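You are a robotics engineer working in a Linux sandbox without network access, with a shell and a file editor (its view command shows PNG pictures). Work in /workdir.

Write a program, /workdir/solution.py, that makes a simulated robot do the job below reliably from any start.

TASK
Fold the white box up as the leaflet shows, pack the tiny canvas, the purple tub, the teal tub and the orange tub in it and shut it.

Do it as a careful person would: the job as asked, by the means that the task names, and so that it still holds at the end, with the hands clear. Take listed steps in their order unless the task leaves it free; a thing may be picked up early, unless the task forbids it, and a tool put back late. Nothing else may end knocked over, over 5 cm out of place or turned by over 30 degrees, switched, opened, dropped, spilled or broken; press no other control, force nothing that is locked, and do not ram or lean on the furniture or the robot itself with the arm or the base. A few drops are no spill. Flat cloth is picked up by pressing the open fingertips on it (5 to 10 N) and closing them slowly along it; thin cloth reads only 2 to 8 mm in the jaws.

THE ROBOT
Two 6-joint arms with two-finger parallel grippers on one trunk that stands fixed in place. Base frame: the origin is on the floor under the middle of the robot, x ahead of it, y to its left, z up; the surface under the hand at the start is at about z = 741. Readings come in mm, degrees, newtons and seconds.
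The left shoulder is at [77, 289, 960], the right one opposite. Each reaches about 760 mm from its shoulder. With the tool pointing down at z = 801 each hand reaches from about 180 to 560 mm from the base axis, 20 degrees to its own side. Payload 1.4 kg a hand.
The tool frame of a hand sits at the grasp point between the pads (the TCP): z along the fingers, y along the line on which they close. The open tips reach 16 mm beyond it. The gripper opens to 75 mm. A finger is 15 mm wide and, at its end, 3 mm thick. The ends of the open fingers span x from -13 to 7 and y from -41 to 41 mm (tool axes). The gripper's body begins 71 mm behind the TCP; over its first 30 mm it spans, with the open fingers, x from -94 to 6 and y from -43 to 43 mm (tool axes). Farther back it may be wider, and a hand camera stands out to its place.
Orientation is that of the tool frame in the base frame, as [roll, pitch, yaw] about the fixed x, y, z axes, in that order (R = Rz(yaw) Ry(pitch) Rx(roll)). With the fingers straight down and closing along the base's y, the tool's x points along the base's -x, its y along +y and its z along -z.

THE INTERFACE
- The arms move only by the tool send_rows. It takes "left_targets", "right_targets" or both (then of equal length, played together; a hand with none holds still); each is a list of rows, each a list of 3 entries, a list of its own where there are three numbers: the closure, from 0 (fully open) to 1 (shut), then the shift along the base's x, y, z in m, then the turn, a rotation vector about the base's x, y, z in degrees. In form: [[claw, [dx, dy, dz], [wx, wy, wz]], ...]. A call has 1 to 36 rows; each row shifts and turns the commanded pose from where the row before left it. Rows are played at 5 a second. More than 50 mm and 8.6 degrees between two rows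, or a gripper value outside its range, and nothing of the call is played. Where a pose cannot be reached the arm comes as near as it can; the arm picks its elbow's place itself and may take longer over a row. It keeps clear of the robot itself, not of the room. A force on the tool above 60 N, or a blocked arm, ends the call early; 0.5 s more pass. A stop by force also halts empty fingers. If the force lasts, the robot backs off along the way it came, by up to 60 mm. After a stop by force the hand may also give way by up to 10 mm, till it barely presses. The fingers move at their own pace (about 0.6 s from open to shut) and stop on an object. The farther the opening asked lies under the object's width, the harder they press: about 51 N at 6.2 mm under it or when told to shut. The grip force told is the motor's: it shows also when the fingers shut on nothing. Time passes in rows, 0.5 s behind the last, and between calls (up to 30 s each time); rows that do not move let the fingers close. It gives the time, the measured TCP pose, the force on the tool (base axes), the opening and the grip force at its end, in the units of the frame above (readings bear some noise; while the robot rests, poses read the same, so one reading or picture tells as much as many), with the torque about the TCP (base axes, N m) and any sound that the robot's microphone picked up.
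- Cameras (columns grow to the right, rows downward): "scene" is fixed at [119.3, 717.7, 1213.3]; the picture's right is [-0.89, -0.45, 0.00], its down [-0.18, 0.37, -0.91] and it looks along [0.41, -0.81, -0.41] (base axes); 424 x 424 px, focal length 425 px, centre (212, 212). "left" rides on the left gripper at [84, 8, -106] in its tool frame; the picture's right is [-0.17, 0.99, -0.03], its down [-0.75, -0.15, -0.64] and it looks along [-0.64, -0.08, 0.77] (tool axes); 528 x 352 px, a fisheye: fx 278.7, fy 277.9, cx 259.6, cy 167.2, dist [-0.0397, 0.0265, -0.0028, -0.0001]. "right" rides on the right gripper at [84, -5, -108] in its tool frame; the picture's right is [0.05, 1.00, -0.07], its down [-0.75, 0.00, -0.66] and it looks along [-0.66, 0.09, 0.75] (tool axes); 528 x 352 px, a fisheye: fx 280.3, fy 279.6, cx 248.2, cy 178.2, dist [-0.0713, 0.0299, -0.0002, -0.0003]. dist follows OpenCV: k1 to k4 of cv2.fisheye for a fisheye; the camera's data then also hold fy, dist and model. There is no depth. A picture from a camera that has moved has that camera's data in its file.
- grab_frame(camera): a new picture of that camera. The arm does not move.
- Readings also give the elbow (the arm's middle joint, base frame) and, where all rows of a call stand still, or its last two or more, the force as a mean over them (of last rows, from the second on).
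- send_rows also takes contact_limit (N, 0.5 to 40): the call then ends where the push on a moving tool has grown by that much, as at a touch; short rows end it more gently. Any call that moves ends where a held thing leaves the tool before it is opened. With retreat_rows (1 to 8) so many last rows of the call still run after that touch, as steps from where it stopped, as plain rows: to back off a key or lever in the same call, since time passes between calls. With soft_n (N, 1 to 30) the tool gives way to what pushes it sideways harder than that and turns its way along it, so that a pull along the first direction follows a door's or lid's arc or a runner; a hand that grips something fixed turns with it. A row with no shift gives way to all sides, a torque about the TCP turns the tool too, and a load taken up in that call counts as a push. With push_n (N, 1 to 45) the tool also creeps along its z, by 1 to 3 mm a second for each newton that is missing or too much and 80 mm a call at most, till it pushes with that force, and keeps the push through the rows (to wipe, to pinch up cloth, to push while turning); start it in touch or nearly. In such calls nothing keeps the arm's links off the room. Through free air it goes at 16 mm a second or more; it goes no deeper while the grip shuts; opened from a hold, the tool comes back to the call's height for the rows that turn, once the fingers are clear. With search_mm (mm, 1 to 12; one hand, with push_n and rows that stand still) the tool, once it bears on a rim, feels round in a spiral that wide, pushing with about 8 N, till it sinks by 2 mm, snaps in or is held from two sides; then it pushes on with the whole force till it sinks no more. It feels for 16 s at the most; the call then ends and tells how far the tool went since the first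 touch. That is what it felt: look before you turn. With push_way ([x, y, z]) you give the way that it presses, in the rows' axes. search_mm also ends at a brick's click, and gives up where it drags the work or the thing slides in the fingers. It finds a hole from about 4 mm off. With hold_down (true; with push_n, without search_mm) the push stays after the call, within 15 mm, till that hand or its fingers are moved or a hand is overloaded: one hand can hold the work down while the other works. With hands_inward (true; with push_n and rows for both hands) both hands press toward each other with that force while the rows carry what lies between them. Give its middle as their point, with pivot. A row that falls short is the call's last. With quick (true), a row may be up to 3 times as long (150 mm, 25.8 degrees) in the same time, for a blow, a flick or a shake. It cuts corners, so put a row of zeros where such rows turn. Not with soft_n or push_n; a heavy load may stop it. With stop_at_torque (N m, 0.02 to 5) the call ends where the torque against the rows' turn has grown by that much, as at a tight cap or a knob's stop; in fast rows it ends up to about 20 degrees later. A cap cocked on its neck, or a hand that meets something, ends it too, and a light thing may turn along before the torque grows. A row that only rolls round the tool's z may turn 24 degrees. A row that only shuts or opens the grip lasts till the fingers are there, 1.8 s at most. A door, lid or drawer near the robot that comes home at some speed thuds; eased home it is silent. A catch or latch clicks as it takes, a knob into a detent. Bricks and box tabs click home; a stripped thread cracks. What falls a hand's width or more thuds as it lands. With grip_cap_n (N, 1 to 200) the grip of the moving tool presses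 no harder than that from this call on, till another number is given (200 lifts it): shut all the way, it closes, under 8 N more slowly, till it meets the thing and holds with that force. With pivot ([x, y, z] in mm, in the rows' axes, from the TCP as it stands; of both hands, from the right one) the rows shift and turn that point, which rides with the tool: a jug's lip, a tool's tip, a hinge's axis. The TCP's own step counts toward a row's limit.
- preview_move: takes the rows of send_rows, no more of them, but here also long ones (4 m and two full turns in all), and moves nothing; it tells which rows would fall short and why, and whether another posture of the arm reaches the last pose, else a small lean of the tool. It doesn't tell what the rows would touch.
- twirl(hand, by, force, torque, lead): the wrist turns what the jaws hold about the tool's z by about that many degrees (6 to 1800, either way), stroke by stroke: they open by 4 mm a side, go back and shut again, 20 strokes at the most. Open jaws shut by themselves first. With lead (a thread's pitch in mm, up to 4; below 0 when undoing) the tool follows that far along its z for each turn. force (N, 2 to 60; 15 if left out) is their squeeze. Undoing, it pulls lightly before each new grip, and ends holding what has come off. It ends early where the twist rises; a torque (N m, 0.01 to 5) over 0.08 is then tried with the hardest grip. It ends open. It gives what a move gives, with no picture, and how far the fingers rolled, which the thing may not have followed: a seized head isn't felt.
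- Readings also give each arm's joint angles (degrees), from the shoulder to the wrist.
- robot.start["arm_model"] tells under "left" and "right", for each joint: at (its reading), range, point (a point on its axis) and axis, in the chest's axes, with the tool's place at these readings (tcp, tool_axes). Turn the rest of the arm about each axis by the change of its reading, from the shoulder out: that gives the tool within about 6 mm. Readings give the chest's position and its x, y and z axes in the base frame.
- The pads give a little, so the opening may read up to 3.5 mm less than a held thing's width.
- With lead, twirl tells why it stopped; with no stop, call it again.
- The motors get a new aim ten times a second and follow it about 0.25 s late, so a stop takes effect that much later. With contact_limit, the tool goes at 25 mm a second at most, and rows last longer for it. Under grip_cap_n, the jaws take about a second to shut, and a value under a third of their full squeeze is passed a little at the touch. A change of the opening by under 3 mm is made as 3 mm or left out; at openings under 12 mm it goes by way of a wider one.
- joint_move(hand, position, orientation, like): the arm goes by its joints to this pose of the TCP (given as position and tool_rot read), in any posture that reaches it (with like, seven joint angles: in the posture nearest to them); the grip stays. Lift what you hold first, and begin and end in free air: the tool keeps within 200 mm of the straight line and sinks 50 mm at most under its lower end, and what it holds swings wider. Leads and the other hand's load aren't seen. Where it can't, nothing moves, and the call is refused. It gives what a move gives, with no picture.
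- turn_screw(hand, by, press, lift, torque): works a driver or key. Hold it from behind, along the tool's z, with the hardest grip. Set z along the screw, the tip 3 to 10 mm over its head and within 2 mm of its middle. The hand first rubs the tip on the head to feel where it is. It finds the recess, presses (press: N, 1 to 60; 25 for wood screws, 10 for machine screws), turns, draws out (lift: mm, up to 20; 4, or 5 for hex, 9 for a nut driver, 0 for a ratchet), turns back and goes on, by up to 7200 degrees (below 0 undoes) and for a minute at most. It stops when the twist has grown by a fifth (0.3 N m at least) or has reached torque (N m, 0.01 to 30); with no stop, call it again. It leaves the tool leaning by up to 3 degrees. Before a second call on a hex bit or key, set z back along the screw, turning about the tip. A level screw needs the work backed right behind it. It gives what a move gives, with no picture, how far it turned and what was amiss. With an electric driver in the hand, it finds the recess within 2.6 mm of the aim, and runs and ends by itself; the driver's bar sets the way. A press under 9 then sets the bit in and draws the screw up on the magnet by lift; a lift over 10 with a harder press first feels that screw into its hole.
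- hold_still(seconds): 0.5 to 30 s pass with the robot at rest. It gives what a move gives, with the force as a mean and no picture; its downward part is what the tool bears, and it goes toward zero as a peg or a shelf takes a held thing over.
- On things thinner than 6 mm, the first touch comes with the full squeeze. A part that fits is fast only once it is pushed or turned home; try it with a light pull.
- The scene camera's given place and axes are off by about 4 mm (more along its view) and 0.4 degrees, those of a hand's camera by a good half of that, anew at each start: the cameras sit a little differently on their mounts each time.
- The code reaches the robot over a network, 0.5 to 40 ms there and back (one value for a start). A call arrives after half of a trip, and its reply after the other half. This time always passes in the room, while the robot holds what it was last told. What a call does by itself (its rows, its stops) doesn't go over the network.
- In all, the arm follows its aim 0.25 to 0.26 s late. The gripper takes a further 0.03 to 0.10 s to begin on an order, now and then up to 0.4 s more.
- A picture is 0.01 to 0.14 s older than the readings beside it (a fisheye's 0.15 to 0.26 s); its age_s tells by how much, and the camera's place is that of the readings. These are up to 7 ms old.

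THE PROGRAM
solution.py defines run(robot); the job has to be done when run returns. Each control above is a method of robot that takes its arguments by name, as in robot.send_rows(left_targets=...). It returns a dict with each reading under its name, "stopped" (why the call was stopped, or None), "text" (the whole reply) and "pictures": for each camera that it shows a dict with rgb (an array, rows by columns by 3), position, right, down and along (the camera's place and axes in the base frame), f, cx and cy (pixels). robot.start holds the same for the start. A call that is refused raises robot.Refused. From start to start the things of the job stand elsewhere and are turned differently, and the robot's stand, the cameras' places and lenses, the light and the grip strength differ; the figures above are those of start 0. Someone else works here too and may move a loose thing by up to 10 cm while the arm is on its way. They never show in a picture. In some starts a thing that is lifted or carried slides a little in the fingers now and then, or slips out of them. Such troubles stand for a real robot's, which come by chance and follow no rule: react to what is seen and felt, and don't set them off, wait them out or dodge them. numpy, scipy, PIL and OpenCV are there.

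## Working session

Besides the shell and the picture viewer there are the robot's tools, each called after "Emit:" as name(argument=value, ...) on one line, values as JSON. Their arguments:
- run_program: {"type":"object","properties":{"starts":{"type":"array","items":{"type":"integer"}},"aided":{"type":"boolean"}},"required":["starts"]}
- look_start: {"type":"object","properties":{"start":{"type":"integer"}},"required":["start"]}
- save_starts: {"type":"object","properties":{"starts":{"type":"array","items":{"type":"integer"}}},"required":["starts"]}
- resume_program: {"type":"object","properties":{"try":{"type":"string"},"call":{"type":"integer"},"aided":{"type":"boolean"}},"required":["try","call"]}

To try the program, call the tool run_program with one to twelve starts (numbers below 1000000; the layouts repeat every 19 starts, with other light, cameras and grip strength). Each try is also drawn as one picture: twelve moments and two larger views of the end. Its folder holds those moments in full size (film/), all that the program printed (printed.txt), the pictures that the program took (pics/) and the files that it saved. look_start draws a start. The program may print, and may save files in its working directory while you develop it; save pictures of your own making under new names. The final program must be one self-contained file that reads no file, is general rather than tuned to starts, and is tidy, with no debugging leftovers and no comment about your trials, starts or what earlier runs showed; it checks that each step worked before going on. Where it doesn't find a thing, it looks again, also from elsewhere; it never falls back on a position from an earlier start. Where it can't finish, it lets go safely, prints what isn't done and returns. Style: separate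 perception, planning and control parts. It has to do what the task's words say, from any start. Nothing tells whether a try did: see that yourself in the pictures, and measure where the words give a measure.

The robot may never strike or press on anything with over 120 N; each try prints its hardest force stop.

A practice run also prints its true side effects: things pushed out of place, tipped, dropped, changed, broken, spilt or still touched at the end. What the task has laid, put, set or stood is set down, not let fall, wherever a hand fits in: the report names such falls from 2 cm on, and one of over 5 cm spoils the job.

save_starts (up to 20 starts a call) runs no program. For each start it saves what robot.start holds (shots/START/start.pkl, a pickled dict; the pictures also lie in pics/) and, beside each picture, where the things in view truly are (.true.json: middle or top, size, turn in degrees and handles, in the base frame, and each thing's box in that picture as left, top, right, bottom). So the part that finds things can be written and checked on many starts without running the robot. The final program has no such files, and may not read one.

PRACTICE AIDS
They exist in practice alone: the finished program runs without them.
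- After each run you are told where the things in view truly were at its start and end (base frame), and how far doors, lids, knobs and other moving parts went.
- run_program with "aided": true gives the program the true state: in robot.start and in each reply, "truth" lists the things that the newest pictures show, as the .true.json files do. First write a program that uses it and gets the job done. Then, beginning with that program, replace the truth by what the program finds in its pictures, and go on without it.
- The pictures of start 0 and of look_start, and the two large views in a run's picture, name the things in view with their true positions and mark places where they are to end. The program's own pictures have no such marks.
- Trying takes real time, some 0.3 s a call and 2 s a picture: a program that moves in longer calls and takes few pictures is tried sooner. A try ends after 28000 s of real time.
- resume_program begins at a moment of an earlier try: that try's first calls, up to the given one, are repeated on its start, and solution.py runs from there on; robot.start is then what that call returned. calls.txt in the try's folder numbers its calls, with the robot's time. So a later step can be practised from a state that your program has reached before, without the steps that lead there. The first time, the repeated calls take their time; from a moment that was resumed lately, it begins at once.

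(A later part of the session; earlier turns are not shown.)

```bash
cd /workdir && wc -l src/* dev/*.py && cat dev/mk dev/rs dev/L dev/dr dev/sub.py
```

```text
    99 src/a_geom.py
   157 src/b_arm.py
   136 src/c_box.py
   103 src/d_control.py
   340 src/e_sight.py
   121 src/f_things.py
   110 src/g_plan.py
   115 src/h_layout.py
   130 src/i_folds.py
   501 src/j_job.py
    17 dev/calib0.py
    21 dev/cam.py
    16 dev/coll.py
    26 dev/dry.py
    23 dev/dry2.py
    24 dev/dry3.py
    13 dev/e1.py
    20 dev/e2.py
    17 dev/e3.py
    46 dev/e4.py
    38 dev/e5.py
    17 dev/e6.py
    17 dev/e7.py
    76 dev/f.py
    50 dev/fit0.py
    93 dev/g.py
   109 dev/h.py
    17 dev/k1.py
    16 dev/k2.py
     7 dev/k3.py
    28 dev/kin.py
   126 dev/lib.py
    12 dev/m1.py
     9 dev/m10.py
     5 dev/m2.py
    16 dev/m3.py
    11 dev/m4.py
     7 dev/m5.py
    15 dev/m6.py
     8 dev/m7.py
     7 dev/m8.py
    14 dev/m9.py
    16 dev/model0.py
    46 dev/n.py
     4 dev/o.py
     6 dev/off.py
    27 dev/p.py
    12 dev/q1.py
    28 dev/sheet.py
    22 dev/stub.py
     7 dev/sub.py
    22 dev/t1.py
    11 dev/t2.py
    30 dev/t3.py
    36 dev/t4.py
    13 dev/t5.py
    34 dev/t6.py
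    36 dev/t7.py
    36 dev/t8.py
    45 dev/tb.py
    20 dev/top.py
    19 dev/x1.py
    19 dev/x2.py
    27 dev/x3.py
    27 dev/x4.py
    19 dev/x_front.py
    16 dev/x_lid.py
    84 dev/y.py
     6 dev/z.py
  3401 total
#!/bin/bash
cd /workdir/dev; cat ../src/[a-z]_*.py n.py "$@" > ../solution.py
#!/bin/bash
# rs RUN START STEP "extra python"
f=$(ls -d ../runs/$(printf %03d $1)_start$2)/state_$3.txt; echo "STATE='$(cut -d' ' -f2 $f)'; $4" > /tmp/st.py; ./mk y.py /tmp/st.py; echo call $(cut -d' ' -f1 $f)
#!/bin/bash
r=${1:-$(ls ../runs | tail -1 | cut -c1-3)}; for d in $(ls -d ../runs/$(printf %03d $((10#$r)))_start${2:-*} | sort -V); do echo "== ${d##*start}"; tr '\n' '~' < $d/log.txt | sed -E 's/ *~ +/ | /g; s/~/\n/g; s/ +/ /g' | grep -v "left the tool" ; done
#!/bin/bash
export OMP_NUM_THREADS=1; ./mk y.py; python3 dry3.py "[0,1,2,4,5,7]" > /tmp/a.txt 2>&1 & python3 dry3.py "[9,10,13,15,16,17]" > /tmp/b.txt 2>&1; wait; cat /tmp/a.txt /tmp/b.txt | sed 's/ off 0,0,-\?[0-9] e0,0//g'
def sub(f,a,b,n=1):
    import glob
    f=glob.glob('/workdir/src/'+f+'*')[0] if '.' not in f or '_' in f[:2] else '/workdir/dev/'+f
    s=open(f).read(); assert a in s,(f,a); open(f,'w').write(s.replace(a,b,n))
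def cut(f,a,b,new):
    import glob
    f=glob.glob('/workdir/src/'+f+'*')[0]; s=open(f).read(); i=s.index(a); j=s.index(b,i) if b else len(s); open(f,'w').write(s[:i]+new+s[j:])
```

```bash
cd /workdir && cat src/a_geom.py src/b_arm.py src/c_box.py src/d_control.py
```

```text
"""Folds the white mailer box as its leaflet shows, packs three tubs and a canvas into it and shuts it.

The parts, in order: models (arm, box), control, perception, planning, the job's steps.
Lengths are in mm, angles in degrees, forces in N.
"""
import re
from collections import namedtuple
from copy import copy
from itertools import product

import cv2
import numpy as np
from scipy import ndimage
from scipy.optimize import least_squares
from scipy.spatial import ConvexHull
from scipy.spatial.transform import Rotation

HANDS = ('left', 'right')
OTHER = {'left': 'right', 'right': 'left'}
Pose = namedtuple('Pose', 'p R gap')


class Trouble(Exception):
    """A step could not be done."""


# ======================================================================================== geometry

def vec(*values):
    return np.array(values, float)


X, Y, Z = np.eye(3)
DOWN = np.diag([-1.0, 1.0, -1.0])


def sin(angle):
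    return np.sin(np.radians(angle))


def cos(angle):
    return np.cos(np.radians(angle))


def atan2(y, x):
    return np.degrees(np.arctan2(y, x))


def wrap(angle, period=360.0):
    return (angle + period / 2) % period - period / 2


def norm(v):
    return np.linalg.norm(v, axis=-1)


def unit(v):
    return v / np.maximum(norm(v), 1e-9)[..., None]


def rot_x(angle):
    c, s = cos(angle), sin(angle)
    return np.array([[1, 0, 0], [0, c, -s], [0, s, c]])


def rot_y(angle):
    c, s = cos(angle), sin(angle)
    return np.array([[c, 0, s], [0, 1, 0], [-s, 0, c]])


def rot_z(angle):
    c, s = cos(angle), sin(angle)
    return np.array([[c, -s, 0], [s, c, 0], [0, 0, 1]])


def rot(turn):
    return cv2.Rodrigues(np.radians(np.asarray(turn, float)))[0]


def turn_of(R):
    return Rotation.from_matrix(R).as_rotvec(degrees=True)


def tool(heading, lean=0.0, toward=None):
    """A downward tool whose fingers' slanted backs face `heading` and whose tips lean `toward` an azimuth."""
    toward = heading if toward is None else toward
    return rot_z(toward) @ rot_y(-lean) @ rot_z(heading - toward) @ DOWN


def segment_distance(a0, a1, b0, b1):
    u, v, w = a1 - a0, b1 - b0, a0 - b0
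    uu, vv, uv = (u * u).sum(-1) + 1e-9, (v * v).sum(-1) + 1e-9, (u * v).sum(-1)
    uw, vw = (u * w).sum(-1), (v * w).sum(-1)
    s = np.clip((uv * vw - uw * vv) / (uu * vv - uv * uv + 1e-9), 0, 1)
    t = np.clip((uv * s + vw) / vv, 0, 1)
    s = np.clip((uv * t - uw) / uu, 0, 1)
    return norm(w + u * s[..., None] - v * t[..., None])


# ======================================================================================= arm model

OPEN = 75.0
TIP_REACH = 16.0
FINGER_END = 3.0


class Arm:
    """Kinematics of one arm, with the errors that lie between its motors' readings and its true pose."""

    UPPER, FORE, DROP = 264.0, vec(245, 0, 60), 74.0
    WRIST_TO_TCP = vec(44, 0, 166.3)
    LIMITS = np.array([[-148, 173], [-88, 118], [17, 175], [-88, 88], [2, 178], [-118, 118]], float)
    STIFFNESS = vec(4.0, 5.0, 3.5, 0.22, 0.21, 0.17)  # N m for each degree that a motor is held off its aim
    # Errors: six joint offsets, shift and tilt of the base, sag of two wrist joints (degrees per N m),
    # three link lengths, shift and turn of the camera on its bracket.
    ERROR_MEAN = np.r_[0, 0.8, np.zeros(8), -0.9, 0.65, 0.85, np.zeros(9)]
    ERROR_SPREAD = np.r_[.7, 1, 1, 1.5, 1.5, 1.5, 6, 3, 4, .4, .4, .2, .3, 1.5, 1.5, 1.5, 2.5, 2.5, 2.5, .4, .4, .4]
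    # Capsules (two ends and a radius) in the frames of the fingers, the tool and the links behind it.
    FINGER = [(0, 1.5, 13, 0, 12, -62, 7), (-12, 3, 0, -45, 12, -45, 7), (0, 20, -68, -90, 20, -68, 12)]
    LINKS = [[(-20, 22, -88, -70, 22, -88, 24), (-20, -22, -88, -70, -22, -88, 24), (-6, -42, -82, -6, 42, -82, 12),
              (-44, 0, -100, -44, 0, -170, 36), (-10, 0, -131, 94, 0, -119, 16)],
             [(24, 0, -6, 0, 0, -6, 28)],
             [(71, 0, -3, 65, 0, 28, 34), (50, 0, 40, 0, 0, 74, 36)],
             [(11, 0, -2, -192, 0, 85, 48), (-275, 0, 32, -233, 0, 55, 80)]]

    def __init__(self, hand, chest):
        self.side = 1.0 if hand == 'left' else -1.0
        self.base = vec(*chest) + vec(60, 300 * self.side, 0)
        self.errors = self.ERROR_MEAN.copy()

    def chain(self, q):
        """The TCP, the tool's axes, and each joint's place and axis."""
        R = rot_z(-self.side * q[0])
        shoulder, pitch_axis = self.base + R[:, 0] * 20, R[:, 1]
        R = R @ rot_y(q[1])
        elbow = shoulder + R[:, 2] * self.UPPER
        R = R @ rot_y(q[2] - 90)
        knuckle = elbow + R @ self.FORE
        R = R @ rot_y(q[3] - 90)
        wrist, tilt_axis = knuckle - R[:, 2] * self.DROP, self.side * R[:, 0]
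        R = R @ rot_x(self.side * (q[4] - 90))
        roll_axis = self.side * R[:, 2]
        R = R @ rot_z(self.side * q[5]) @ DOWN
        return (wrist + R @ self.WRIST_TO_TCP, R, np.array([self.base, shoulder, elbow, knuckle, wrist, wrist]),
                np.array([-self.side * Z, pitch_axis, pitch_axis, pitch_axis, tilt_axis, roll_axis]))

    def joints(self, p, R):
        """The joint angles for a pose; beyond the arm's length the elbow comes out past its limit."""
        wrist = p - R @ self.WRIST_TO_TCP - self.base
        azimuth = atan2(wrist[1], wrist[0])
        M = rot_z(-azimuth) @ R @ DOWN
        tilt, pitch, roll = np.degrees(np.arcsin(np.clip(-M[1, 2], -1, 1))), atan2(M[0, 2], M[2, 2]), atan2(M[1, 0], M[1, 1])
        out, up = np.hypot(*wrist[:2]) - 20 + self.DROP * sin(pitch), wrist[2] + self.DROP * cos(pitch)
        fore = norm(self.FORE)
        bend = np.degrees(np.arccos(np.clip((out ** 2 + up ** 2 - self.UPPER ** 2 - fore ** 2) / (2 * self.UPPER * fore), -1, 1)))
        shoulder = atan2(out, up) - atan2(fore * sin(bend), self.UPPER + fore * cos(bend))
        elbow = bend + atan2(self.FORE[2], self.FORE[0])
        return vec(-self.side * azimuth, shoulder, elbow, pitch - shoulder - elbow + 180, 90 + self.side * tilt, self.side * roll)

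    def margin(self, p, R):
        """How many degrees the tightest joint has left at a pose; those of a nearly straight elbow count for little."""
        q = self.joints(p, R)
        return float(min(np.minimum(q - self.LIMITS[:, 0], self.LIMITS[:, 1] - q).min(), 1 + (q[2] - 14) ** 2 / 150))

    def reaches(self, pose, margin=1.0):
        return self.margin(*self.nominal(pose.p, pose.R)) > margin

    def raised(self, pose, height):
        """A pose moved up, with the tool leaning outward as far as the arm's length asks for it."""
        pose, azimuth = shifted(pose, Z * height), self.azimuth(pose.p)
        leaning = (turned(pose, pose.p + pose.R[:, 2] * TIP_REACH, vec(sin(azimuth), -cos(azimuth), 0) * lean) for lean in range(0, 25, 4))
        return next((pose for pose in leaning if self.joints(*self.nominal(pose.p, pose.R))[2] > 30), pose)

    def azimuth(self, p):
        return atan2(p[1] - self.base[1], p[0] - self.base[0])

    def loaded_joints(self, p, R, aim=None):
        """The joint angles for a pose, and the torques (N m) on two wrist joints: of weight, and of a missed aim."""
        q = self.joints(p, R)
        _, _, at, axes = self.chain(q)
        masses = [(0.45, (at[3] + at[4]) / 2), (0.4, at[4] + R[:, 2] * 10), (0.7, at[4] + R[:, 2] * 80)]
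        levers = [sum(kg * (middle - at[j]) for kg, middle in masses[j - 3:]) for j in (3, 4)]
        torques = 9.81e-3 * vec(*(lever[0] * axis[1] - lever[1] * axis[0] for lever, axis in zip(levers, axes[3:5])))
        if aim is not None:
            torques += ((q - self.joints(aim.p, aim.R)) * self.STIFFNESS)[3:5]
        return q, torques

    def bent(self, q, torques, errors):
        """Where the tool truly is at these joint readings, for a set of errors."""
        q = q + errors[:6]
        q[3:5] += errors[11:13] * torques
        p, R, at, _ = self.chain(q)
        p = p + errors[13:16] @ unit(np.diff(at[1:5], axis=0))
        tilt = rot_x(errors[9]) @ rot_y(errors[10])
        return self.base + errors[6:9] + tilt @ (p - self.base), tilt @ R

    def actual(self, p, R, aim=None):
        """The true pose for a pose that the motors read."""
        return self.bent(*self.loaded_joints(p, R, aim), self.errors)

    def pressing(self, pose, force, point=None, torque=(0, 0, 0)):
        """The aim with which the soft arm, held at a pose, exerts a force at a point (the fingertips if none)."""
        q = self.joints(*self.nominal(pose.p, pose.R))
        p, R, at, axes = self.chain(q)
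        lever = pose.R[:, 2] * TIP_REACH if point is None else point - pose.p
        torques = (axes * (np.cross(p + lever - at, force) / 1000 + torque)).sum(1)
        bent_p, bent_R, _, _ = self.chain(q + torques * (1 / self.STIFFNESS + np.r_[0, 0, 0, self.errors[11:13], 0]))
        return Pose(pose.p + bent_p - p, bent_R @ R.T @ pose.R, pose.gap)

    def nominal(self, p, R, rounds=3):
        """The pose to ask of the motors for a true pose."""
        asked_p, asked_R = p, R
        for _ in range(rounds):
            if self.margin(asked_p, asked_R) < -6:
                break
            true_p, true_R = self.actual(asked_p, asked_R)
            asked_p, asked_R = asked_p + p - true_p, R @ true_R.T @ asked_R
        return asked_p, asked_R

    def capsules(self, pose):
        """The arm's bulk at a pose: first both fingers (six capsules), then the gripper and the links."""
        p, R, gap = pose
        _, _, at, axes = self.chain(self.joints(p, R))
        ahead, fore = self.side * axes[4], unit(at[3] - at[2])
        frames = [(R, p + R[:, 1] * gap / 2), (R * [1, -1, 1], p - R[:, 1] * gap / 2), (R, p),
                  (np.c_[ahead, np.cross(ahead, R[:, 2]), -R[:, 2]], at[4]),
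                  (np.c_[ahead, axes[3], unit(at[3] - at[4])], at[4]),
                  (np.c_[fore, axes[3], np.cross(fore, axes[3])], at[3])]
        parts = [np.array(part, float) for part in [self.FINGER, self.FINGER] + self.LINKS]
        return np.vstack([np.c_[c[:, :3] @ M.T + o, c[:, 3:6] @ M.T + o, c[:, 6]] for c, (M, o) in zip(parts, frames)])

    def own_bulk(self, pose):
        """The arm's capsules as the robot reckons them when it keeps clear of itself."""
        return self.capsules(Pose(*self.nominal(pose.p, pose.R, 1), pose.gap))


def tips_at(point, R, gap):
    """The pose that puts the middle between the fingertips over a point, their lowest corner at its height."""
    corners = np.array([(x, y * (gap / 2 + FINGER_END), TIP_REACH) for x in (-6, 6.5) for y in (-1, 1)]) @ R.T
    return Pose(point - vec(*(R[:2, 2] * TIP_REACH), corners[:, 2].min()), R, gap)


def pad_at(point, R, gap, side):
    """The pose that puts the end of one pad at a point: the pad that lies toward `side` from the other."""
    return Pose(point - R @ vec(0, np.sign(R[:, 1] @ side) * gap / 2, TIP_REACH), R, gap)


def shifted(pose, shift):
    return pose._replace(p=pose.p + shift)


def turned(pose, pivot, turn):
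    M = rot(turn)
    return Pose(pivot + M @ (pose.p - pivot), M @ pose.R, pose.gap)


# ======================================================================================= box model

CARD = 1.6
Panel = namedtuple('Panel', 'parent pivot outward outline')


def cut_blank():
    """The panels of the flat blank. Origin: the floor's middle; +y: toward the front wall; +x: the far side."""
    def across(*half):
        return list(half) + [(-x, y) for x, y in reversed(half)]

    table = {
        'floor': (None, (0, 0), (0, 1), across((86, -79.7), (86, 79.7))),
        'front': ('floor', (0, 79.7), (0, 1), across((86, 79.7), (86, 131.7))),
        'top': ('front', (0, 131.7), (0, 1), across((83.4, 131.7), (83.4, 136.3))),
        'inner': ('top', (0, 136.3), (0, 1), across((83.4, 136.3), (81, 186), (66, 186), (64, 188), (31, 188), (29, 186))),
        'back': ('floor', (0, -79.7), (0, -1), across((86, -131.7), (86, -79.7))),
        'lid': ('back', (0, -131.7), (0, -1), across((82.7, -283.8), (82.7, -131.7))),
        'flap': ('lid', (0, -283.8), (0, -1), across((67.2, -329), (78.8, -283.8))),
    }
    for name, s in (('far', 1), ('near', -1)):
        for part, parent, pivot, outward, outline in (
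                ('side', 'floor', (86, 0), (1, 0), [(86, -77), (138, -77), (138, 77), (86, 77)]),
                ('front ear', name + ' side', (112, 77), (0, 1),
                 [(88.3, 77), (136.8, 77), (136.8, 117), (126.3, 136.2), (88.3, 136.2)]),
                ('back ear', name + ' side', (112, -77), (0, -1),
                 [(88.3, -132.6), (127, -132.6), (136.8, -114.3), (136.8, -77), (88.3, -77)]),
                ('wing', 'lid', (82.7, -208), (1, 0),
                 [(82.7, -279.8), (128, -262.3), (128, -185.5), (120, -168.5), (110, -152.7), (95, -139.2), (82.7, -135)])):
            table[f'{name} {part}'] = (parent, (s * pivot[0], pivot[1]), (s * outward[0], outward[1]),
                                       [(s * x, y) for x, y in outline[::s]])
    return {name: Panel(parent, vec(*pivot, CARD / 2), vec(*outward, 0), np.array([(x, y, CARD / 2) for x, y in outline]))
            for name, (parent, pivot, outward, outline) in table.items()}


PANELS = cut_blank()


def sprinkle(outline, spacing=10.0):
    """Points on and inside a panel's outline."""
    rim = [a + (b - a) * t for a, b in zip(outline, np.roll(outline, -1, 0))
           for t in np.linspace(0, 1, int(norm(b - a) / spacing * 2) + 1, endpoint=False)]
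    (x0, y0, z), (x1, y1, _) = outline.min(0), outline.max(0)
    contour = outline[:, :2].astype(np.float32)
    inside = [(x, y, z) for x in np.arange(x0, x1, spacing) for y in np.arange(y0, y1, spacing)
              if cv2.pointPolygonTest(contour, (float(x), float(y)), False) > 0]
    return np.array(rim + inside)


def rim_samples(spacing):
    """Points along all panels' edges: the panel's number, the place, the outward normal, the crease's number or -1."""
    rows = []
    for number, (name, panel) in enumerate(PANELS.items()):
        for a, b in zip(panel.outline, np.roll(panel.outline, -1, 0)):
            length, outward = norm(b - a), np.cross(unit(b - a), Z)
            creases = [k for k, (key, other) in enumerate(PANELS.items()) if k and name in (key, other.parent)
                       and abs((np.array([a, b]) - other.pivot) @ other.outward).max() < 0.5]
            count = int(max(length - 3, 0) / spacing)
            rows += [(number, a + (b - a) * (1.5 + (k + 0.5) / count * (length - 3)) / length, outward, (creases + [-1])[0])
                     for k in range(count)]
    return [np.array(column) for column in zip(*rows)]


def carries(parent, name):
    """Whether a panel moves when `parent` is folded."""
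    return name is not None and (name == parent or carries(parent, PANELS[name].parent))


NAMES = list(PANELS)
SIDES = ('far side', 'near side')
PANEL_POINTS = {name: sprinkle(panel.outline) for name, panel in PANELS.items()}
PANEL_HULLS = {name: ConvexHull(panel.outline[:, :2]).equations for name, panel in PANELS.items()}
CARRIES = np.array([[carries(parent, name) for name in NAMES] for parent in NAMES])
RIM_SPACING = 5.0
RIM_PANEL, RIM_PLACE, RIM_OUTWARD, RIM_CREASE = rim_samples(RIM_SPACING)


class Box:
    """Where the box lies and how far each of its creases is folded (0 flat, 90 as in the shut box)."""

    def __init__(self, origin, yaw, angles=None):
        self.origin, self.yaw = vec(*origin), float(yaw)
        self.angles = {**dict.fromkeys(PANELS, 0.0), **(angles or {})}
        self.R = rot_z(self.yaw)
        self.frames = {'floor': (self.R, self.origin)}

    def folded(self, angles):
        return Box(self.origin, self.yaw, {**self.angles, **angles})

    def moved(self, origin, yaw):
        return Box(origin, yaw, self.angles)

    def at(self, x, y, z):
        return self.origin + self.R @ vec(x, y, z)

    def local(self, p):
        return (p - self.origin) @ self.R

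    def tool(self, heading, lean=0.0, toward=None):
        return self.R @ tool(heading, lean, toward)

    def frame(self, name):
        """The rotation and shift that carry a panel from the flat blank's coordinates to where it is."""
        if name not in self.frames:
            panel = PANELS[name]
            R, t = self.frame(panel.parent)
            M = rot(vec(panel.outward[1], -panel.outward[0], 0) * self.angles[name])
            self.frames[name] = R @ M, t + R @ (panel.pivot - M @ panel.pivot)
        return self.frames[name]

    def on(self, name, flat):
        R, t = self.frame(name)
        return np.asarray(flat, float) @ R.T + t

    def hinge(self, name):
        """A point on a panel's crease, and the axis about which it folds."""
        panel = PANELS[name]
        R, t = self.frame(panel.parent)
        return R @ panel.pivot + t, R @ np.cross(panel.outward, Z)

    def points(self, names=PANELS):
        return np.vstack([self.on(name, PANEL_POINTS[name]) for name in names])

    def hides(self, points, eye):
        """Which points lie behind a panel, seen from `eye`."""
        hidden = np.zeros(len(points), bool)
        for name, hull in PANEL_HULLS.items():
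            R, t = self.frame(name)
            flat, flat_eye = (points - t) @ R - Z * CARD / 2, (eye - t) @ R - Z * CARD / 2
            behind = flat[:, 2] * np.sign(flat_eye[2]) < -1.2
            flat = flat[behind]
            crossing = flat + (flat_eye - flat) * flat[:, 2:] / (flat[:, 2:] - flat_eye[2])
            hidden[behind] |= (crossing[:, :2] @ hull[:, :2].T + hull[:, 2]).max(1) < 1.0
        return hidden


# ========================================================================================= control

def between(start, goal, step, turn=8.0):
    """Poses on the straight way from one pose to another, the first left out."""
    w = turn_of(goal.R @ start.R.T)
    count = int(max(norm(goal.p - start.p) / step, norm(w) / turn)) + 1
    return [Pose(start.p + (goal.p - start.p) * k / count, rot(w * k / count) @ start.R, goal.gap) for k in range(1, count + 1)]


class Hands:
    """Moves the two hands through true poses and keeps the newest readings."""

    def __init__(self, robot):
        self.robot, self.reading = robot, robot.start
        self.arms = {hand: Arm(hand, robot.start['chest position']) for hand in HANDS}
        self.sent = {hand: self.read(hand) for hand in HANDS}
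        self.scene_errors, self.clicks = np.zeros(6), 0

    def read(self, hand):
        """The pose as the motors tell it."""
        R = Rotation.from_euler('xyz', self.reading[hand + '_tool_rot'], degrees=True).as_matrix()
        return Pose(vec(*self.reading[hand + '_position']), R, self.reading[hand + '_finger_gap'])

    def pose(self, hand):
        p, R, gap = self.read(hand)
        return Pose(*self.arms[hand].actual(p, R, self.sent[hand]), gap)

    def aim(self, hand):
        p, R, gap = self.sent[hand]
        return Pose(*self.arms[hand].actual(p, R), gap)

    def force(self, hand):
        return vec(*self.reading.get(hand + '_mean force', self.reading[hand + '_contact_force']))

    def move(self, hand, *poses, **options):
        self.move_both({hand: poses}, **options)

    def move_both(self, ways, step=30.0, turn=8.0, rest=0, **options):
        """Goes straight from pose to pose, by `step` mm and `turn` degrees a row at most, then stands for `rest` rows."""
        self.play({hand: self.motor_poses(hand, poses, step, turn) for hand, poses in ways.items()}, rest, options)

    def play(self, rows, rest, options):
        count = max(len(poses) for poses in rows.values()) + rest
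        rows = {hand: poses + poses[-1:] * (count - len(poses)) for hand, poses in rows.items()}
        for first in range(0, count, 36):
            self.send({hand: poses[first:first + 36] for hand, poses in rows.items()}, options)

    def grip(self, hand, gap, rest=1, **options):
        self.send({hand: [self.sent[hand]._replace(gap=gap)] * (1 + rest)}, options)

    def rise(self, hand, height):
        self.move(hand, self.arms[hand].raised(self.aim(hand), height))

    def approach(self, hand, goal):
        """Goes straight to a pose nearby, with the sag that the arm shows now made up for, and settles there."""
        aim = shifted(goal, Z * np.clip(self.aim(hand).p[2] - self.pose(hand).p[2], 0, 8))
        self.move(hand, aim if self.arms[hand].reaches(aim) else goal, step=12, rest=1)
        self.settle(hand, goal)

    def settle(self, hand, goal, within=1.3, most=12.0):
        """Asks for more than the goal, by `most` mm at the most, till the soft arm has got there."""
        for _ in range(3):
            miss = goal.p - self.pose(hand).p
            if norm(miss) < within:
                break
            aim = self.aim(hand)
            extra = aim.p + miss - goal.p
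            aim = shifted(aim, miss - extra * max(0.0, 1 - most / max(norm(extra), 1e-6)))
            if self.arms[hand].reaches(aim):
                self.move(hand, aim, rest=1)

    def motor_poses(self, hand, poses, step, turn):
        arm, last, asked = self.arms[hand], self.aim(hand), [self.sent[hand]]
        for goal in poses:
            for pose in between(last, goal, step, turn):
                p, R = arm.nominal(pose.p, pose.R)
                if arm.margin(p, R) < 0.3:
                    raise Trouble(f'the {hand} hand cannot reach {np.round(pose.p)}')
                asked += between(asked[-1], Pose(p, R, pose.gap), 49.0, 8.5)
            last = goal
        return asked[1:]

    def send(self, poses, options):
        targets = {}
        for hand, way in poses.items():
            targets[hand + '_targets'] = [
                [float(np.clip(1 - b.gap / OPEN, 0, 1)), ((b.p - a.p) / 1000).tolist(), turn_of(b.R @ a.R.T).tolist()]
                for a, b in zip([self.sent[hand]] + way, way)]
        try:
            self.reading = self.robot.send_rows(**targets, **options)
        except self.robot.Refused as refusal:
            raise Trouble(f'a move was refused: {refusal}')
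        self.clicks += self.reading['text'].count('click')
        short = self.reading['stopped'] or ('out of reach' in self.reading['text'] and 'out of reach')
        ways = {**{hand: [self.sent[hand]] * len(way) for hand in HANDS}, **poses}
        self.sent = {hand: self.read(hand)._replace(gap=way[-1].gap) if short else way[-1] for hand, way in ways.items()}
        if short and 'left the tool' in short:
            # Card that gives way between the fingers reads like a lost load; whoever carries a thing checks the gap.
            row = re.search(r'row (\d+)', self.reading['text'])
            done = min(int(row.group(1)) if row else 1, len(way) - 1)
            self.play({hand: between(self.sent[hand], way[done], 49.0, 8.5) + way[done + 1:] for hand, way in ways.items()}, 0, options)
        elif short:
            raise Trouble(f'a move ended early: {short}')
```

```bash
cd /workdir && cat src/i_folds.py
```

```text
# ================================================================================ planning: folding

PIN_FORCE = 20.0
# A panel that one hand folds alone, that hand, which way it faces along the crease, where on the crease,
# and how far it slants along the crease, for reach.
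Stance = namedtuple('Stance', 'name hand facing along slant', defaults=[0])
STANCES = {stance[0]: Stance(*stance) for stance in (
    ('top', 'left', -90, -35), ('far wing', 'right', 90, 16), ('near wing', 'right', -90, -16), ('flap', 'right', 90, 0))}
WIDTHS = {'far side': 52.0, 'near side': 52.0, 'top': 54.3, 'far wing': 45.3, 'near wing': 45.3, 'flap': 45.2}


class Astride:
    """One fingertip pins the card down, `inset` behind a crease, while the other finger takes the panel up and over."""

    def __init__(self, space, box, stance, inset):
        self.space, self.inset, self.stance, self.width = space, inset, stance, WIDTHS[stance.name]
        crease, axis = box.hinge(stance.name)
        self.outward = unit(np.cross(Z, axis))
        self.pin = vec(*(crease + axis * stance.along - self.outward * (inset + FINGER_END))[:2], box.origin[2] + CARD)

    def pose(self, lean, gap, force=0.0, share=0.0, squeeze=0.0, back=0.0):
        """The hand rolled about its pinning tip; `share` of its force bears on the other tip."""
        azimuth, across = atan2(self.outward[1], self.outward[0]), self.outward * cos(lean) + Z * sin(lean)
        R = tool(azimuth + self.stance.facing, lean, azimuth) @ rot_y(-self.stance.slant)
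        corner = R @ vec(min(self.stance.slant, 6.5), 0, TIP_REACH)
        pose = Pose(self.pin + across * (FINGER_END + gap / 2 - back) - corner, R, gap - squeeze)
        return self.space.arm.pressing(pose, -Z * force, self.pin + across * gap * share) if force else pose

    def landing(self, flat, force=0.0):
        """Both fingertips down, with room to spare on either side of a panel that lies flat."""
        return self.pose(-1.5, self.width + self.inset + 8, force, 0.5, back=3) if flat else self.pose(0, OPEN, force)

    def leaving(self, gap):
        return [self.pose(3, gap, PIN_FORCE), self.pose(3, gap, 1), shifted(self.pose(3, gap), Z * 5)]

    def polar(self, angle, radius):
        """The distance and elevation, from the pin, of a point on the panel's outer face."""
        out = self.inset + FINGER_END + radius * cos(angle) + CARD / 2 * sin(angle)
        up = radius * sin(angle) - CARD / 2 * (1 + cos(angle))
        return np.hypot(out, up), atan2(up, out)

    def pry(self, top):
        """The ways up and back down for a panel that lies flat, held by its cut edge alone."""
        gap = self.width + self.inset
        return ([self.pose(lean, gap, PIN_FORCE, 0.5 * (lean < 0), 3.5) for lean in (-1.5, *np.linspace(0, top, 7))],
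                [self.pose(top, gap + 8, PIN_FORCE), self.pose(top * 0.6, gap + 10, PIN_FORCE), *self.leaving(gap + 10)])

    def most_lean(self):
        return next((lean for lean in range(56, 28, -4) if all(
            self.space.freedom(self.pose(lean, gap, force)) > 20 for gap in (30, OPEN) for force in (0, PIN_FORCE))), 28)

    def stroke(self, start, goal):
        """The ways over and back for a panel that stands open, and the angle that it gets to."""
        most_lean = self.most_lean()
        height = self.polar(start, self.width)[0] * sin(self.polar(start, self.width)[1])
        over, reached, lean, gap = [], start, 0.0, 70.0
        for angle in np.arange(start, min(goal, 150), 6.0):
            distance, elevation = self.polar(angle, self.width)
            depth = min(height - np.clip((angle - max(start, 50)) / 3.5, 0, np.clip(height - 10, 0, 9)), distance)
            roll = elevation - np.degrees(np.arcsin(depth / distance))
            if (roll > most_lean and angle < most_lean + 50) or angle > 90 + min(roll, most_lean):
                break  # the edge would stick on the pad, or has left it
            reached, lean = angle, min(roll, most_lean)
            gap = distance * cos(elevation - lean) - FINGER_END
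            over.append(self.pose(lean, gap, PIN_FORCE, squeeze=np.clip((70 - angle) / 10, 0, 3)))
        if 84 + lean < reached < goal:  # the panel lies along the finger, whose tip now pushes it on
            radius = (self.inset + FINGER_END) * sin(max(lean, 8))
            for angle in np.linspace(reached, goal, 5)[1:]:
                distance, lean = self.polar(angle, radius)
                reached, gap = angle, distance - FINGER_END
                over.append(self.pose(lean, gap, PIN_FORCE + 3, (angle - 90) / 230))
        back = np.linspace((max(lean, 30), min(gap + 4, OPEN)), (20, OPEN), 6)
        return over, [self.pose(*step, PIN_FORCE) for step in back] + self.leaving(OPEN), reached


def side_stances(names, hands):
    return [Stance(name, hand, 90 * PANELS[name].outward[0] * (1 if hand == 'right' else -1), along, slant)
            for name, hand, along, slant in product(names, hands, (0, 45, -45), (0, 12, 24))]


def ease(space, world, stance):
    """How well a stance suits: it leaves room, lets the hand roll far and is plain."""
    prying, stroking = (Astride(space, world.box, stance, inset) for inset in (0, 19))
    poses = [prying.landing(True), prying.pose(40, 60), prying.pose(40, 60, PIN_FORCE), *prying.leaving(62),
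             shifted(stroking.landing(False), Z * 70)]
    room = min(world.table.inside(prying.pin) - 15, *map(space.fit, poses))
    return 0.5 * min(room, 40) + 5 * min(room, 10) + min(stroking.most_lean(), 52) - 0.25 * stance.slant - 0.05 * abs(stance.along)


def springs_back_to(angle):
    return 0.58 * (angle - 12)


def side_pose(box, name, angle):
    """Shut fingertips on the outer face of a side wall."""
    side = PANELS[name].outward[0]
    point = box.at(side * (86 + 42 * cos(angle) + 4 * sin(angle)), 25, CARD / 2 + 42 * sin(angle) - cos(angle))
    return tips_at(point, box.tool(-90, 8 * (side < 0), 0), 0)


def ear_pose(box, name, gap, angles):
    """The fingers on either side of an ear's upper edge."""
    side, end = np.sign(PANELS[name].pivot[:2])
    box = box.folded(angles)
    return Pose(box.on(name, (side * 136.8, end * 110, CARD / 2)), box.tool(side * end * (max(box.angles[name], 35) - 90), 12 * (side > 0), 0), gap)


def beyond_wall(end, wall, panel, radius):
    """The y and z of a fingertip on the panel that follows the front wall (`end` 1) or the back wall (-1)."""
    slope, top = wall + panel, 4.6 * (end > 0)
    return vec(end * (79.7 + 52 * cos(wall) + top * cos(wall + 12) + radius * cos(slope) + 2 * sin(slope)),
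               CARD / 2 + 52 * sin(wall) + top * sin(wall + 12) + radius * sin(slope) - cos(slope))


# Stations of a fingertip that pushes a wall up and the panel beyond it over: their two angles, the tip's
# distance from the crease, the tool's lean, the fingers' gap, and the push along the box's y and z.
ROLLING = [(3, 55, 31, 40, 0, -2, 0.5), (25, 52, 33, 40, 0, -1.5, 0.3), (50, 52, 33, 35, 0, -1.7, 0),
           (72, 52, 33, 25, 30, -1.5, -0.8), (88, 52, 33, 15, 55, -1.3, -1.3), (90, 60, 33, 5, 55, -1.3, -2.5),
           (90, 68, 33, 0, 55, -1, -3), (90, 77, 33, 0, 55, -0.5, -3), (90, 88, 33, 0, 55, -0.3, -3.5),
           (90, 100, 33, 0, 50, 0, -3.5), (90, 112, 33, 0, 45, 0.3, -3.5), (90, 125, 33, 0, 36, 0.5, -4),
           (90, 140, 33, 0, 26, 0.5, -3)]
RAISING = [(25, 8, 122, 48, 0, 0.7, 0.3), (45, 8, 118, 45, 0, 0.7, 0.3), (70, 8, 118, 35, 0, 0.7, 0.3),
           (90, 8, 118, 30, 0, 0.7, 0.3), (70, 5, 118, 35, 0, 0, 0), (45, 5, 118, 45, 0, 0, 0), (18, 5, 118, 48, 0, 0, 0)]
SWINGING = [(40, 5, 115, 48, 0, 0.5, 0.3), (60, 8, 100, 45, 30, 1, 0.3), (80, 10, 70, 45, 60, 1.3, -0.3),
            (90, 14, 52, 45, 60, 2, -0.8), (91, 25, 50, 45, 60, 2, -1.5), (91, 38, 50, 45, 60, 2, -1.5),
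            (91, 52, 50, 45, 60, 1.5, -2)]
TUCKING = [(92, 62, 50, 35, 54, 3, -1), (92, 71, 50, 30, 54, 3, -2), (91, 80, 50, 25, 54, 3, -2)]
CLOSING = [(91, 86, 50, 20, 54, 1, -4), (91, 91, 50, 15, 53, 1, -8)]
```

```bash
cd /workdir && sed -n 1,260p src/j_job.py
```

```text
# ========================================================================================= the job

TABLE_LEVEL = 741.0  # about; the cameras tell the true height
CAMERAS = (*HANDS, 'scene')


class Worker:
    """The moves and looks that all steps share."""

    def __init__(self, robot):
        self.robot, self.hands, self.world = robot, Hands(robot), World()
        self.arms, self.calibration, self.work = self.hands.arms, Calibration(self.hands), None

    def view(self, camera):
        return View(camera, self.robot.grab_frame(camera=camera)['pictures'][camera], self.hands)

    def space(self, hand, without=None, **options):
        return Space(self.hands, hand, self.world.obstacles(without), self.world.level, **options)

    def travel(self, hand, goal, rest=1, **options):
        way, room = self.space(hand, **options).way(self.hands.aim(hand), goal)
        if room < -6:
            raise Trouble(f'there is no free way for the {hand} hand')
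        self.hands.move(hand, *way, step=45, rest=rest)

    def rest(self, hand):
        goal = rest_pose(self.arms[hand], self.world.level)
        if norm(goal.p - self.hands.aim(hand).p) > 20:
            self.travel(hand, goal, rest=0)

    def watch(self, hand, target, heading=None, distance=450):
        """Aims a hand's camera at a point, from that hand's own side unless a heading is given."""
        heading = -90 * self.arms[hand].side if heading is None else heading
        self.travel(hand, roomiest(self.space(hand).room, watch_poses(target, heading, distance), 15)[0])

    def survey(self, hand, expected=None):
        """Measures the box, as `hand` will meet it. The panels in `expected` have been moved, to about these angles."""
        views = [self.view(camera) for camera in (hand, OTHER[hand], 'scene')]
        found = track(views, self.world.box.folded(expected or {}), expected or ())
        if found.support < 0.45 or found.count < 40:
            raise Trouble('the box is not where it was')
        tips = self.hands.pose(hand).p
        slip = found.views[0].p + found.views[0].R @ views[0].R.T @ (tips - views[0].p) - tips
        self.world.box = found.box.moved(found.box.origin - slip * [1, 1, 0], found.box.yaw)
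        return self.world.box

    def press(self, hand, pose, force):
        """Sets the fingertips on the card and keeps them pressing."""
        hover = shifted(pose, Z * 6)
        self.travel(hand, hover)
        self.hands.settle(hand, hover, within=1.5)
        touching = shifted(self.hands.aim(hand), -Z * 6)
        self.hands.move(hand, touching, self.arms[hand].pressing(touching, -Z * force), step=5, rest=2)

    def hold_down(self, hand, x, y, lean):
        box = self.world.box
        self.press(hand, tips_at(box.at(x, y, CARD), box.tool(0, lean, -90 * self.arms[hand].side), 0), 15)

    def lift_off(self, hand, height=30):
        pose = self.hands.pose(hand)._replace(gap=self.hands.aim(hand).gap)
        self.hands.move(hand, *(shifted(pose, Z * z) for z in (0, 4, 12, height)))

    def look_from(self, hand, pose):
        """A view from a pose, which also serves the calibration; none if the hand can't get there."""
        space = self.space(hand)
        way, room = space.way(self.hands.aim(hand), pose) if space.room(pose) > 0 else (None, -1)
        if room < 0:
            return []
        self.hands.move(hand, *way, step=45, rest=2)
        view = self.view(hand)
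        self.calibration.add(view)
        return [view]

    def look_round(self):
        """Finds the blank, the table and the things, and learns the errors of the arms."""
        views = [View(camera, picture, self.hands) for camera, picture in self.robot.start['pictures'].items()]
        self.calibration.blanks.append(find_blank(views, TABLE_LEVEL))
        for view in views:
            self.calibration.add(view)
        self.world.box = self.calibration.solve()
        for x, y, z, heading, lean in ((380, 110, 200, 0, 15), (340, 170, 170, -90, -10), (420, 150, 170, -130, -10),
                                       (400, 200, 110, -20, 35), (380, 330, 190, -20, 15)):
            for hand, arm in self.arms.items():
                views += self.look_from(hand, Pose(vec(x, y * arm.side, self.world.level + z), tool(heading * arm.side, lean), OPEN))
        for turn, (hand, arm) in product((-50, 40), self.arms.items()):
            middle = self.world.box.at(*MIDDLE)
            self.rest(OTHER[hand])
            poses = watch_poses(middle, arm.azimuth(middle) - turn * arm.side, 330)
            views += self.look_from(hand, roomiest(self.space(hand).room, poses, 15)[0])
        views.append(self.view('scene'))
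        self.calibration.add(views[-1])
        self.world.box = self.calibration.solve()
        for view in views:
            view.locate(self.hands)
        self.world.table = Table(views, self.world.box)
        self.work = work_place(self.world.table)
        for name in THINGS:
            place = find_thing(name, views, self.world.table, self.world.box)
            if place:
                self.world.things[name] = place

    def calibrate(self):
        """Refines the arms' errors in the postures that the folding takes."""
        box = self.world.box
        self.calibration.blanks.append(box)
        for hand, arm in self.arms.items():
            self.rest(OTHER[hand])
            for x, y, z, heading, lean, toward in ((0, 150, 70, 0, 35, -90), (40, 120, 85, -90, 35, 0), (-50, 140, 85, -90, 28, 180),
                                                   (0, 130, 50, -90, 0, 0), (-10, 70, 75, 0, 20, 90), (0, 30, 70, 60, 0, 0)):
                self.look_from(hand, Pose(box.at(x, MIDDLE[1] + y * arm.side, z), box.tool(heading * arm.side, lean, toward * arm.side), OPEN))
        self.world.box = self.calibration.solve()


class Carrier(Worker):
    """The steps that move the things and the box about."""

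    just_found = None

    def search(self, name):
        """Looks all over the table for a thing, from ever new places."""
        views = []
        for x, y in ((560, 130), (420, 300), (380, 40), (620, 330), (420, 480)):
            for hand, arm in self.arms.items():
                target = vec(x, y * arm.side, self.world.level)
                self.rest(OTHER[hand])
                self.watch(hand, target, arm.azimuth(target), 300)
                views.append(self.view(hand))
            views.append(self.view('scene'))
            place = find_thing(name, views, self.world.table, self.world.box)
            if place:
                self.world.things[name], self.just_found = place, name
                return
        raise Trouble(f'the {name} is nowhere to be seen')

    def spot(self, name, hand):
        """Where a hand's camera sees a thing, near the place that it is thought to have; or None."""
        was, view = self.world.things[name], self.view(hand)
        now, score = match_thing(name, [view], self.world.table, self.world.box, was.p)
        sight = now.p + Z * SIZES[name][2] - view.p
        away, doubt = unit(sight * [1, 1, 0]), 5 * norm(sight[:2]) / abs(sight[2])  # a flat view tells distance poorly
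        return now._replace(p=now.p - away * 0.7 * np.clip((now.p - was.p) @ away, -doubt, doubt)) if score > 0.5 else None

    def plan(self, name, goals, holds=HOLDS):
        spaces = {hand: self.space(hand, name, alone=True) for hand in HANDS}
        return plan_carry(spaces, name, self.world.things[name], goals, holds)

    def carry(self, plan):
        """Picks a thing up and sets it down. If it has gone or slips, finds it anew and leaves it at that."""
        _, name, hand, take, put, goal = plan
        hands, things, was = self.hands, self.world.things, self.world.things[name]
        self.rest(OTHER[hand])
        self.travel(hand, backed(take), rest=2, without=name)
        # The white canvas on the white card can't be told from one side; a search just before has seen it from many.
        now, self.just_found = self.spot(name, hand) or (was if name == self.just_found else None), None
        if now is None:
            return self.search(name)
        things[name], shift, turn = now, (now.p - was.p) * [1, 1, 0], wrap(now.yaw - was.yaw, 180) * (name == CANVAS)
        if norm(shift) > 16 or abs(turn) > 12:
            return
        take = shifted(turned(take, was.p, Z * turn), shift)
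        take = next(pose for pose in [take, *between(take, plan.take, 2)] if self.arms[hand].reaches(pose))
        for pose in (backed(take, 35), take):
            hands.approach(hand, pose)
        hands.grip(hand, 0, rest=5, grip_cap_n=18)
        if self.holds(hand):
            load = np.r_[(things[name].p + Z * 18 - take.p) @ take.R, SIZES[name][0] / 2 + 2]
            hands.move(hand, lifted(take)._replace(gap=0), step=12)
            self.travel(hand, shifted(put, Z * 16)._replace(gap=0), without=name, load=load)
        arrived = self.holds(hand)
        for z in (8, 0) if arrived else ():
            hands.approach(hand, shifted(put, Z * z)._replace(gap=0))
            arrived, things[name] = self.holds(hand), goal
        hands.grip(hand, min(hands.read(hand).gap + 14, OPEN), grip_cap_n=200)
        hands.move(hand, backed(hands.aim(hand), 70), step=25)
        hands.grip(hand, OPEN)
        now = self.spot(name, hand)
        if now is None and not arrived:
            return self.search(name)
        things[name] = now or goal

    def holds(self, hand):
        return self.hands.read(hand).gap > 12

    def is_parked(self, name, parking):
        place = self.world.things[name]
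        obstacles = np.vstack([self.world.obstacles(name), self.work.folded(OPEN_TRAY).points()[::2]])
        spaces = {hand: Space(self.hands, hand, obstacles[obstacles[:, 2] > self.world.level + 8], self.world.level, alone=True) for hand in HANDS}
        return parking.allows(name, place) and plan_carry(spaces, name, place, [self.slot(name, self.work)], HOLDS[:3])

    def slot(self, name, box):
        return Place(box.at(*SLOTS[name], CARD), box.yaw)

    def make_room(self):
        """Brings the things out of the box's way and into easy reach."""
        for name in THINGS:
            if name not in self.world.things:
                self.search(name)
        parking = Parking(self.world, self.work, list(self.arms.values()))
        for _ in range(12):
            waiting = [name for name in THINGS if not self.is_parked(name, parking)]
            if not waiting:
                return
            plans = [self.plan(name, parking.places(name)) for name in waiting]
            if not any(plans):
                plans = [self.plan(name, parking.places(name, relay=True)) for name in waiting]
            if not any(plans):
                break
            self.carry(min(filter(None, plans), key=lambda plan: plan.cost))
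        raise Trouble(f'the {waiting[0]} could not be moved')

    def is_placed(self, within=12):
        box = self.world.box
        return norm(box.at(*MIDDLE) - self.work.at(*MIDDLE)) + 3 * abs(wrap(box.yaw - self.work.yaw)) < within

    def draw_box(self):
        """Draws the box to its work place by a side wall."""
        hands = self.hands
        for _ in range(5):
            if self.is_placed():
                return
            spaces = {hand: self.space(hand, alone=True) for hand in HANDS}
            (hand, wall, take, draw, leave, drawn), _ = roomiest(
                lambda way: min(spaces[way.hand].freedom(shifted(pose, Z * z)) for pose in [*way.take, *way.draw, way.leave] for z in (0, 35)),
                drawings(self.world.box, self.work), 12)
            self.rest(OTHER[hand])
            self.travel(hand, backed(take[0], 30))
            hands.approach(hand, take[0])
            extra = hands.aim(hand).p - take[0].p
            hands.move(hand, *(shifted(pose, extra) for pose in take), step=8, rest=2, grip_cap_n=200)
            hands.move(hand, *draw, step=15, rest=1)
            hands.settle(hand, draw[-1], within=2)
            hands.move(hand, leave, step=8, rest=1)
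            hands.rise(hand, 35)
            hands.grip(hand, OPEN)
            self.world.box = drawn
            self.watch(OTHER[hand], drawn.origin)
            self.survey(hand, {wall: drawn.angles[wall]})
        raise Trouble('the box could not be drawn to its work place')

    def is_packed(self, name):
        x, y, _ = self.world.box.local(foot_outline(name, self.world.things[name])).T
        return abs(x).max() < 77 and -75 < y.min() and y.max() < 64

    def pack(self):
        self.rest('right')
        self.watch('left', self.world.box.origin, distance=330)
        self.survey('left')
        for _ in range(12):
            name = next((name for name in THINGS if not self.is_packed(name)), None)
            if name is None:
                return
            plan = (self.plan(name, [self.slot(name, self.world.box)])
                    or self.plan(name, Parking(self.world, self.world.box, list(self.arms.values())).places(name)))
            if plan is None:
                break
            self.carry(plan)
        raise Trouble(f'the {name} could not be put into the box')
```

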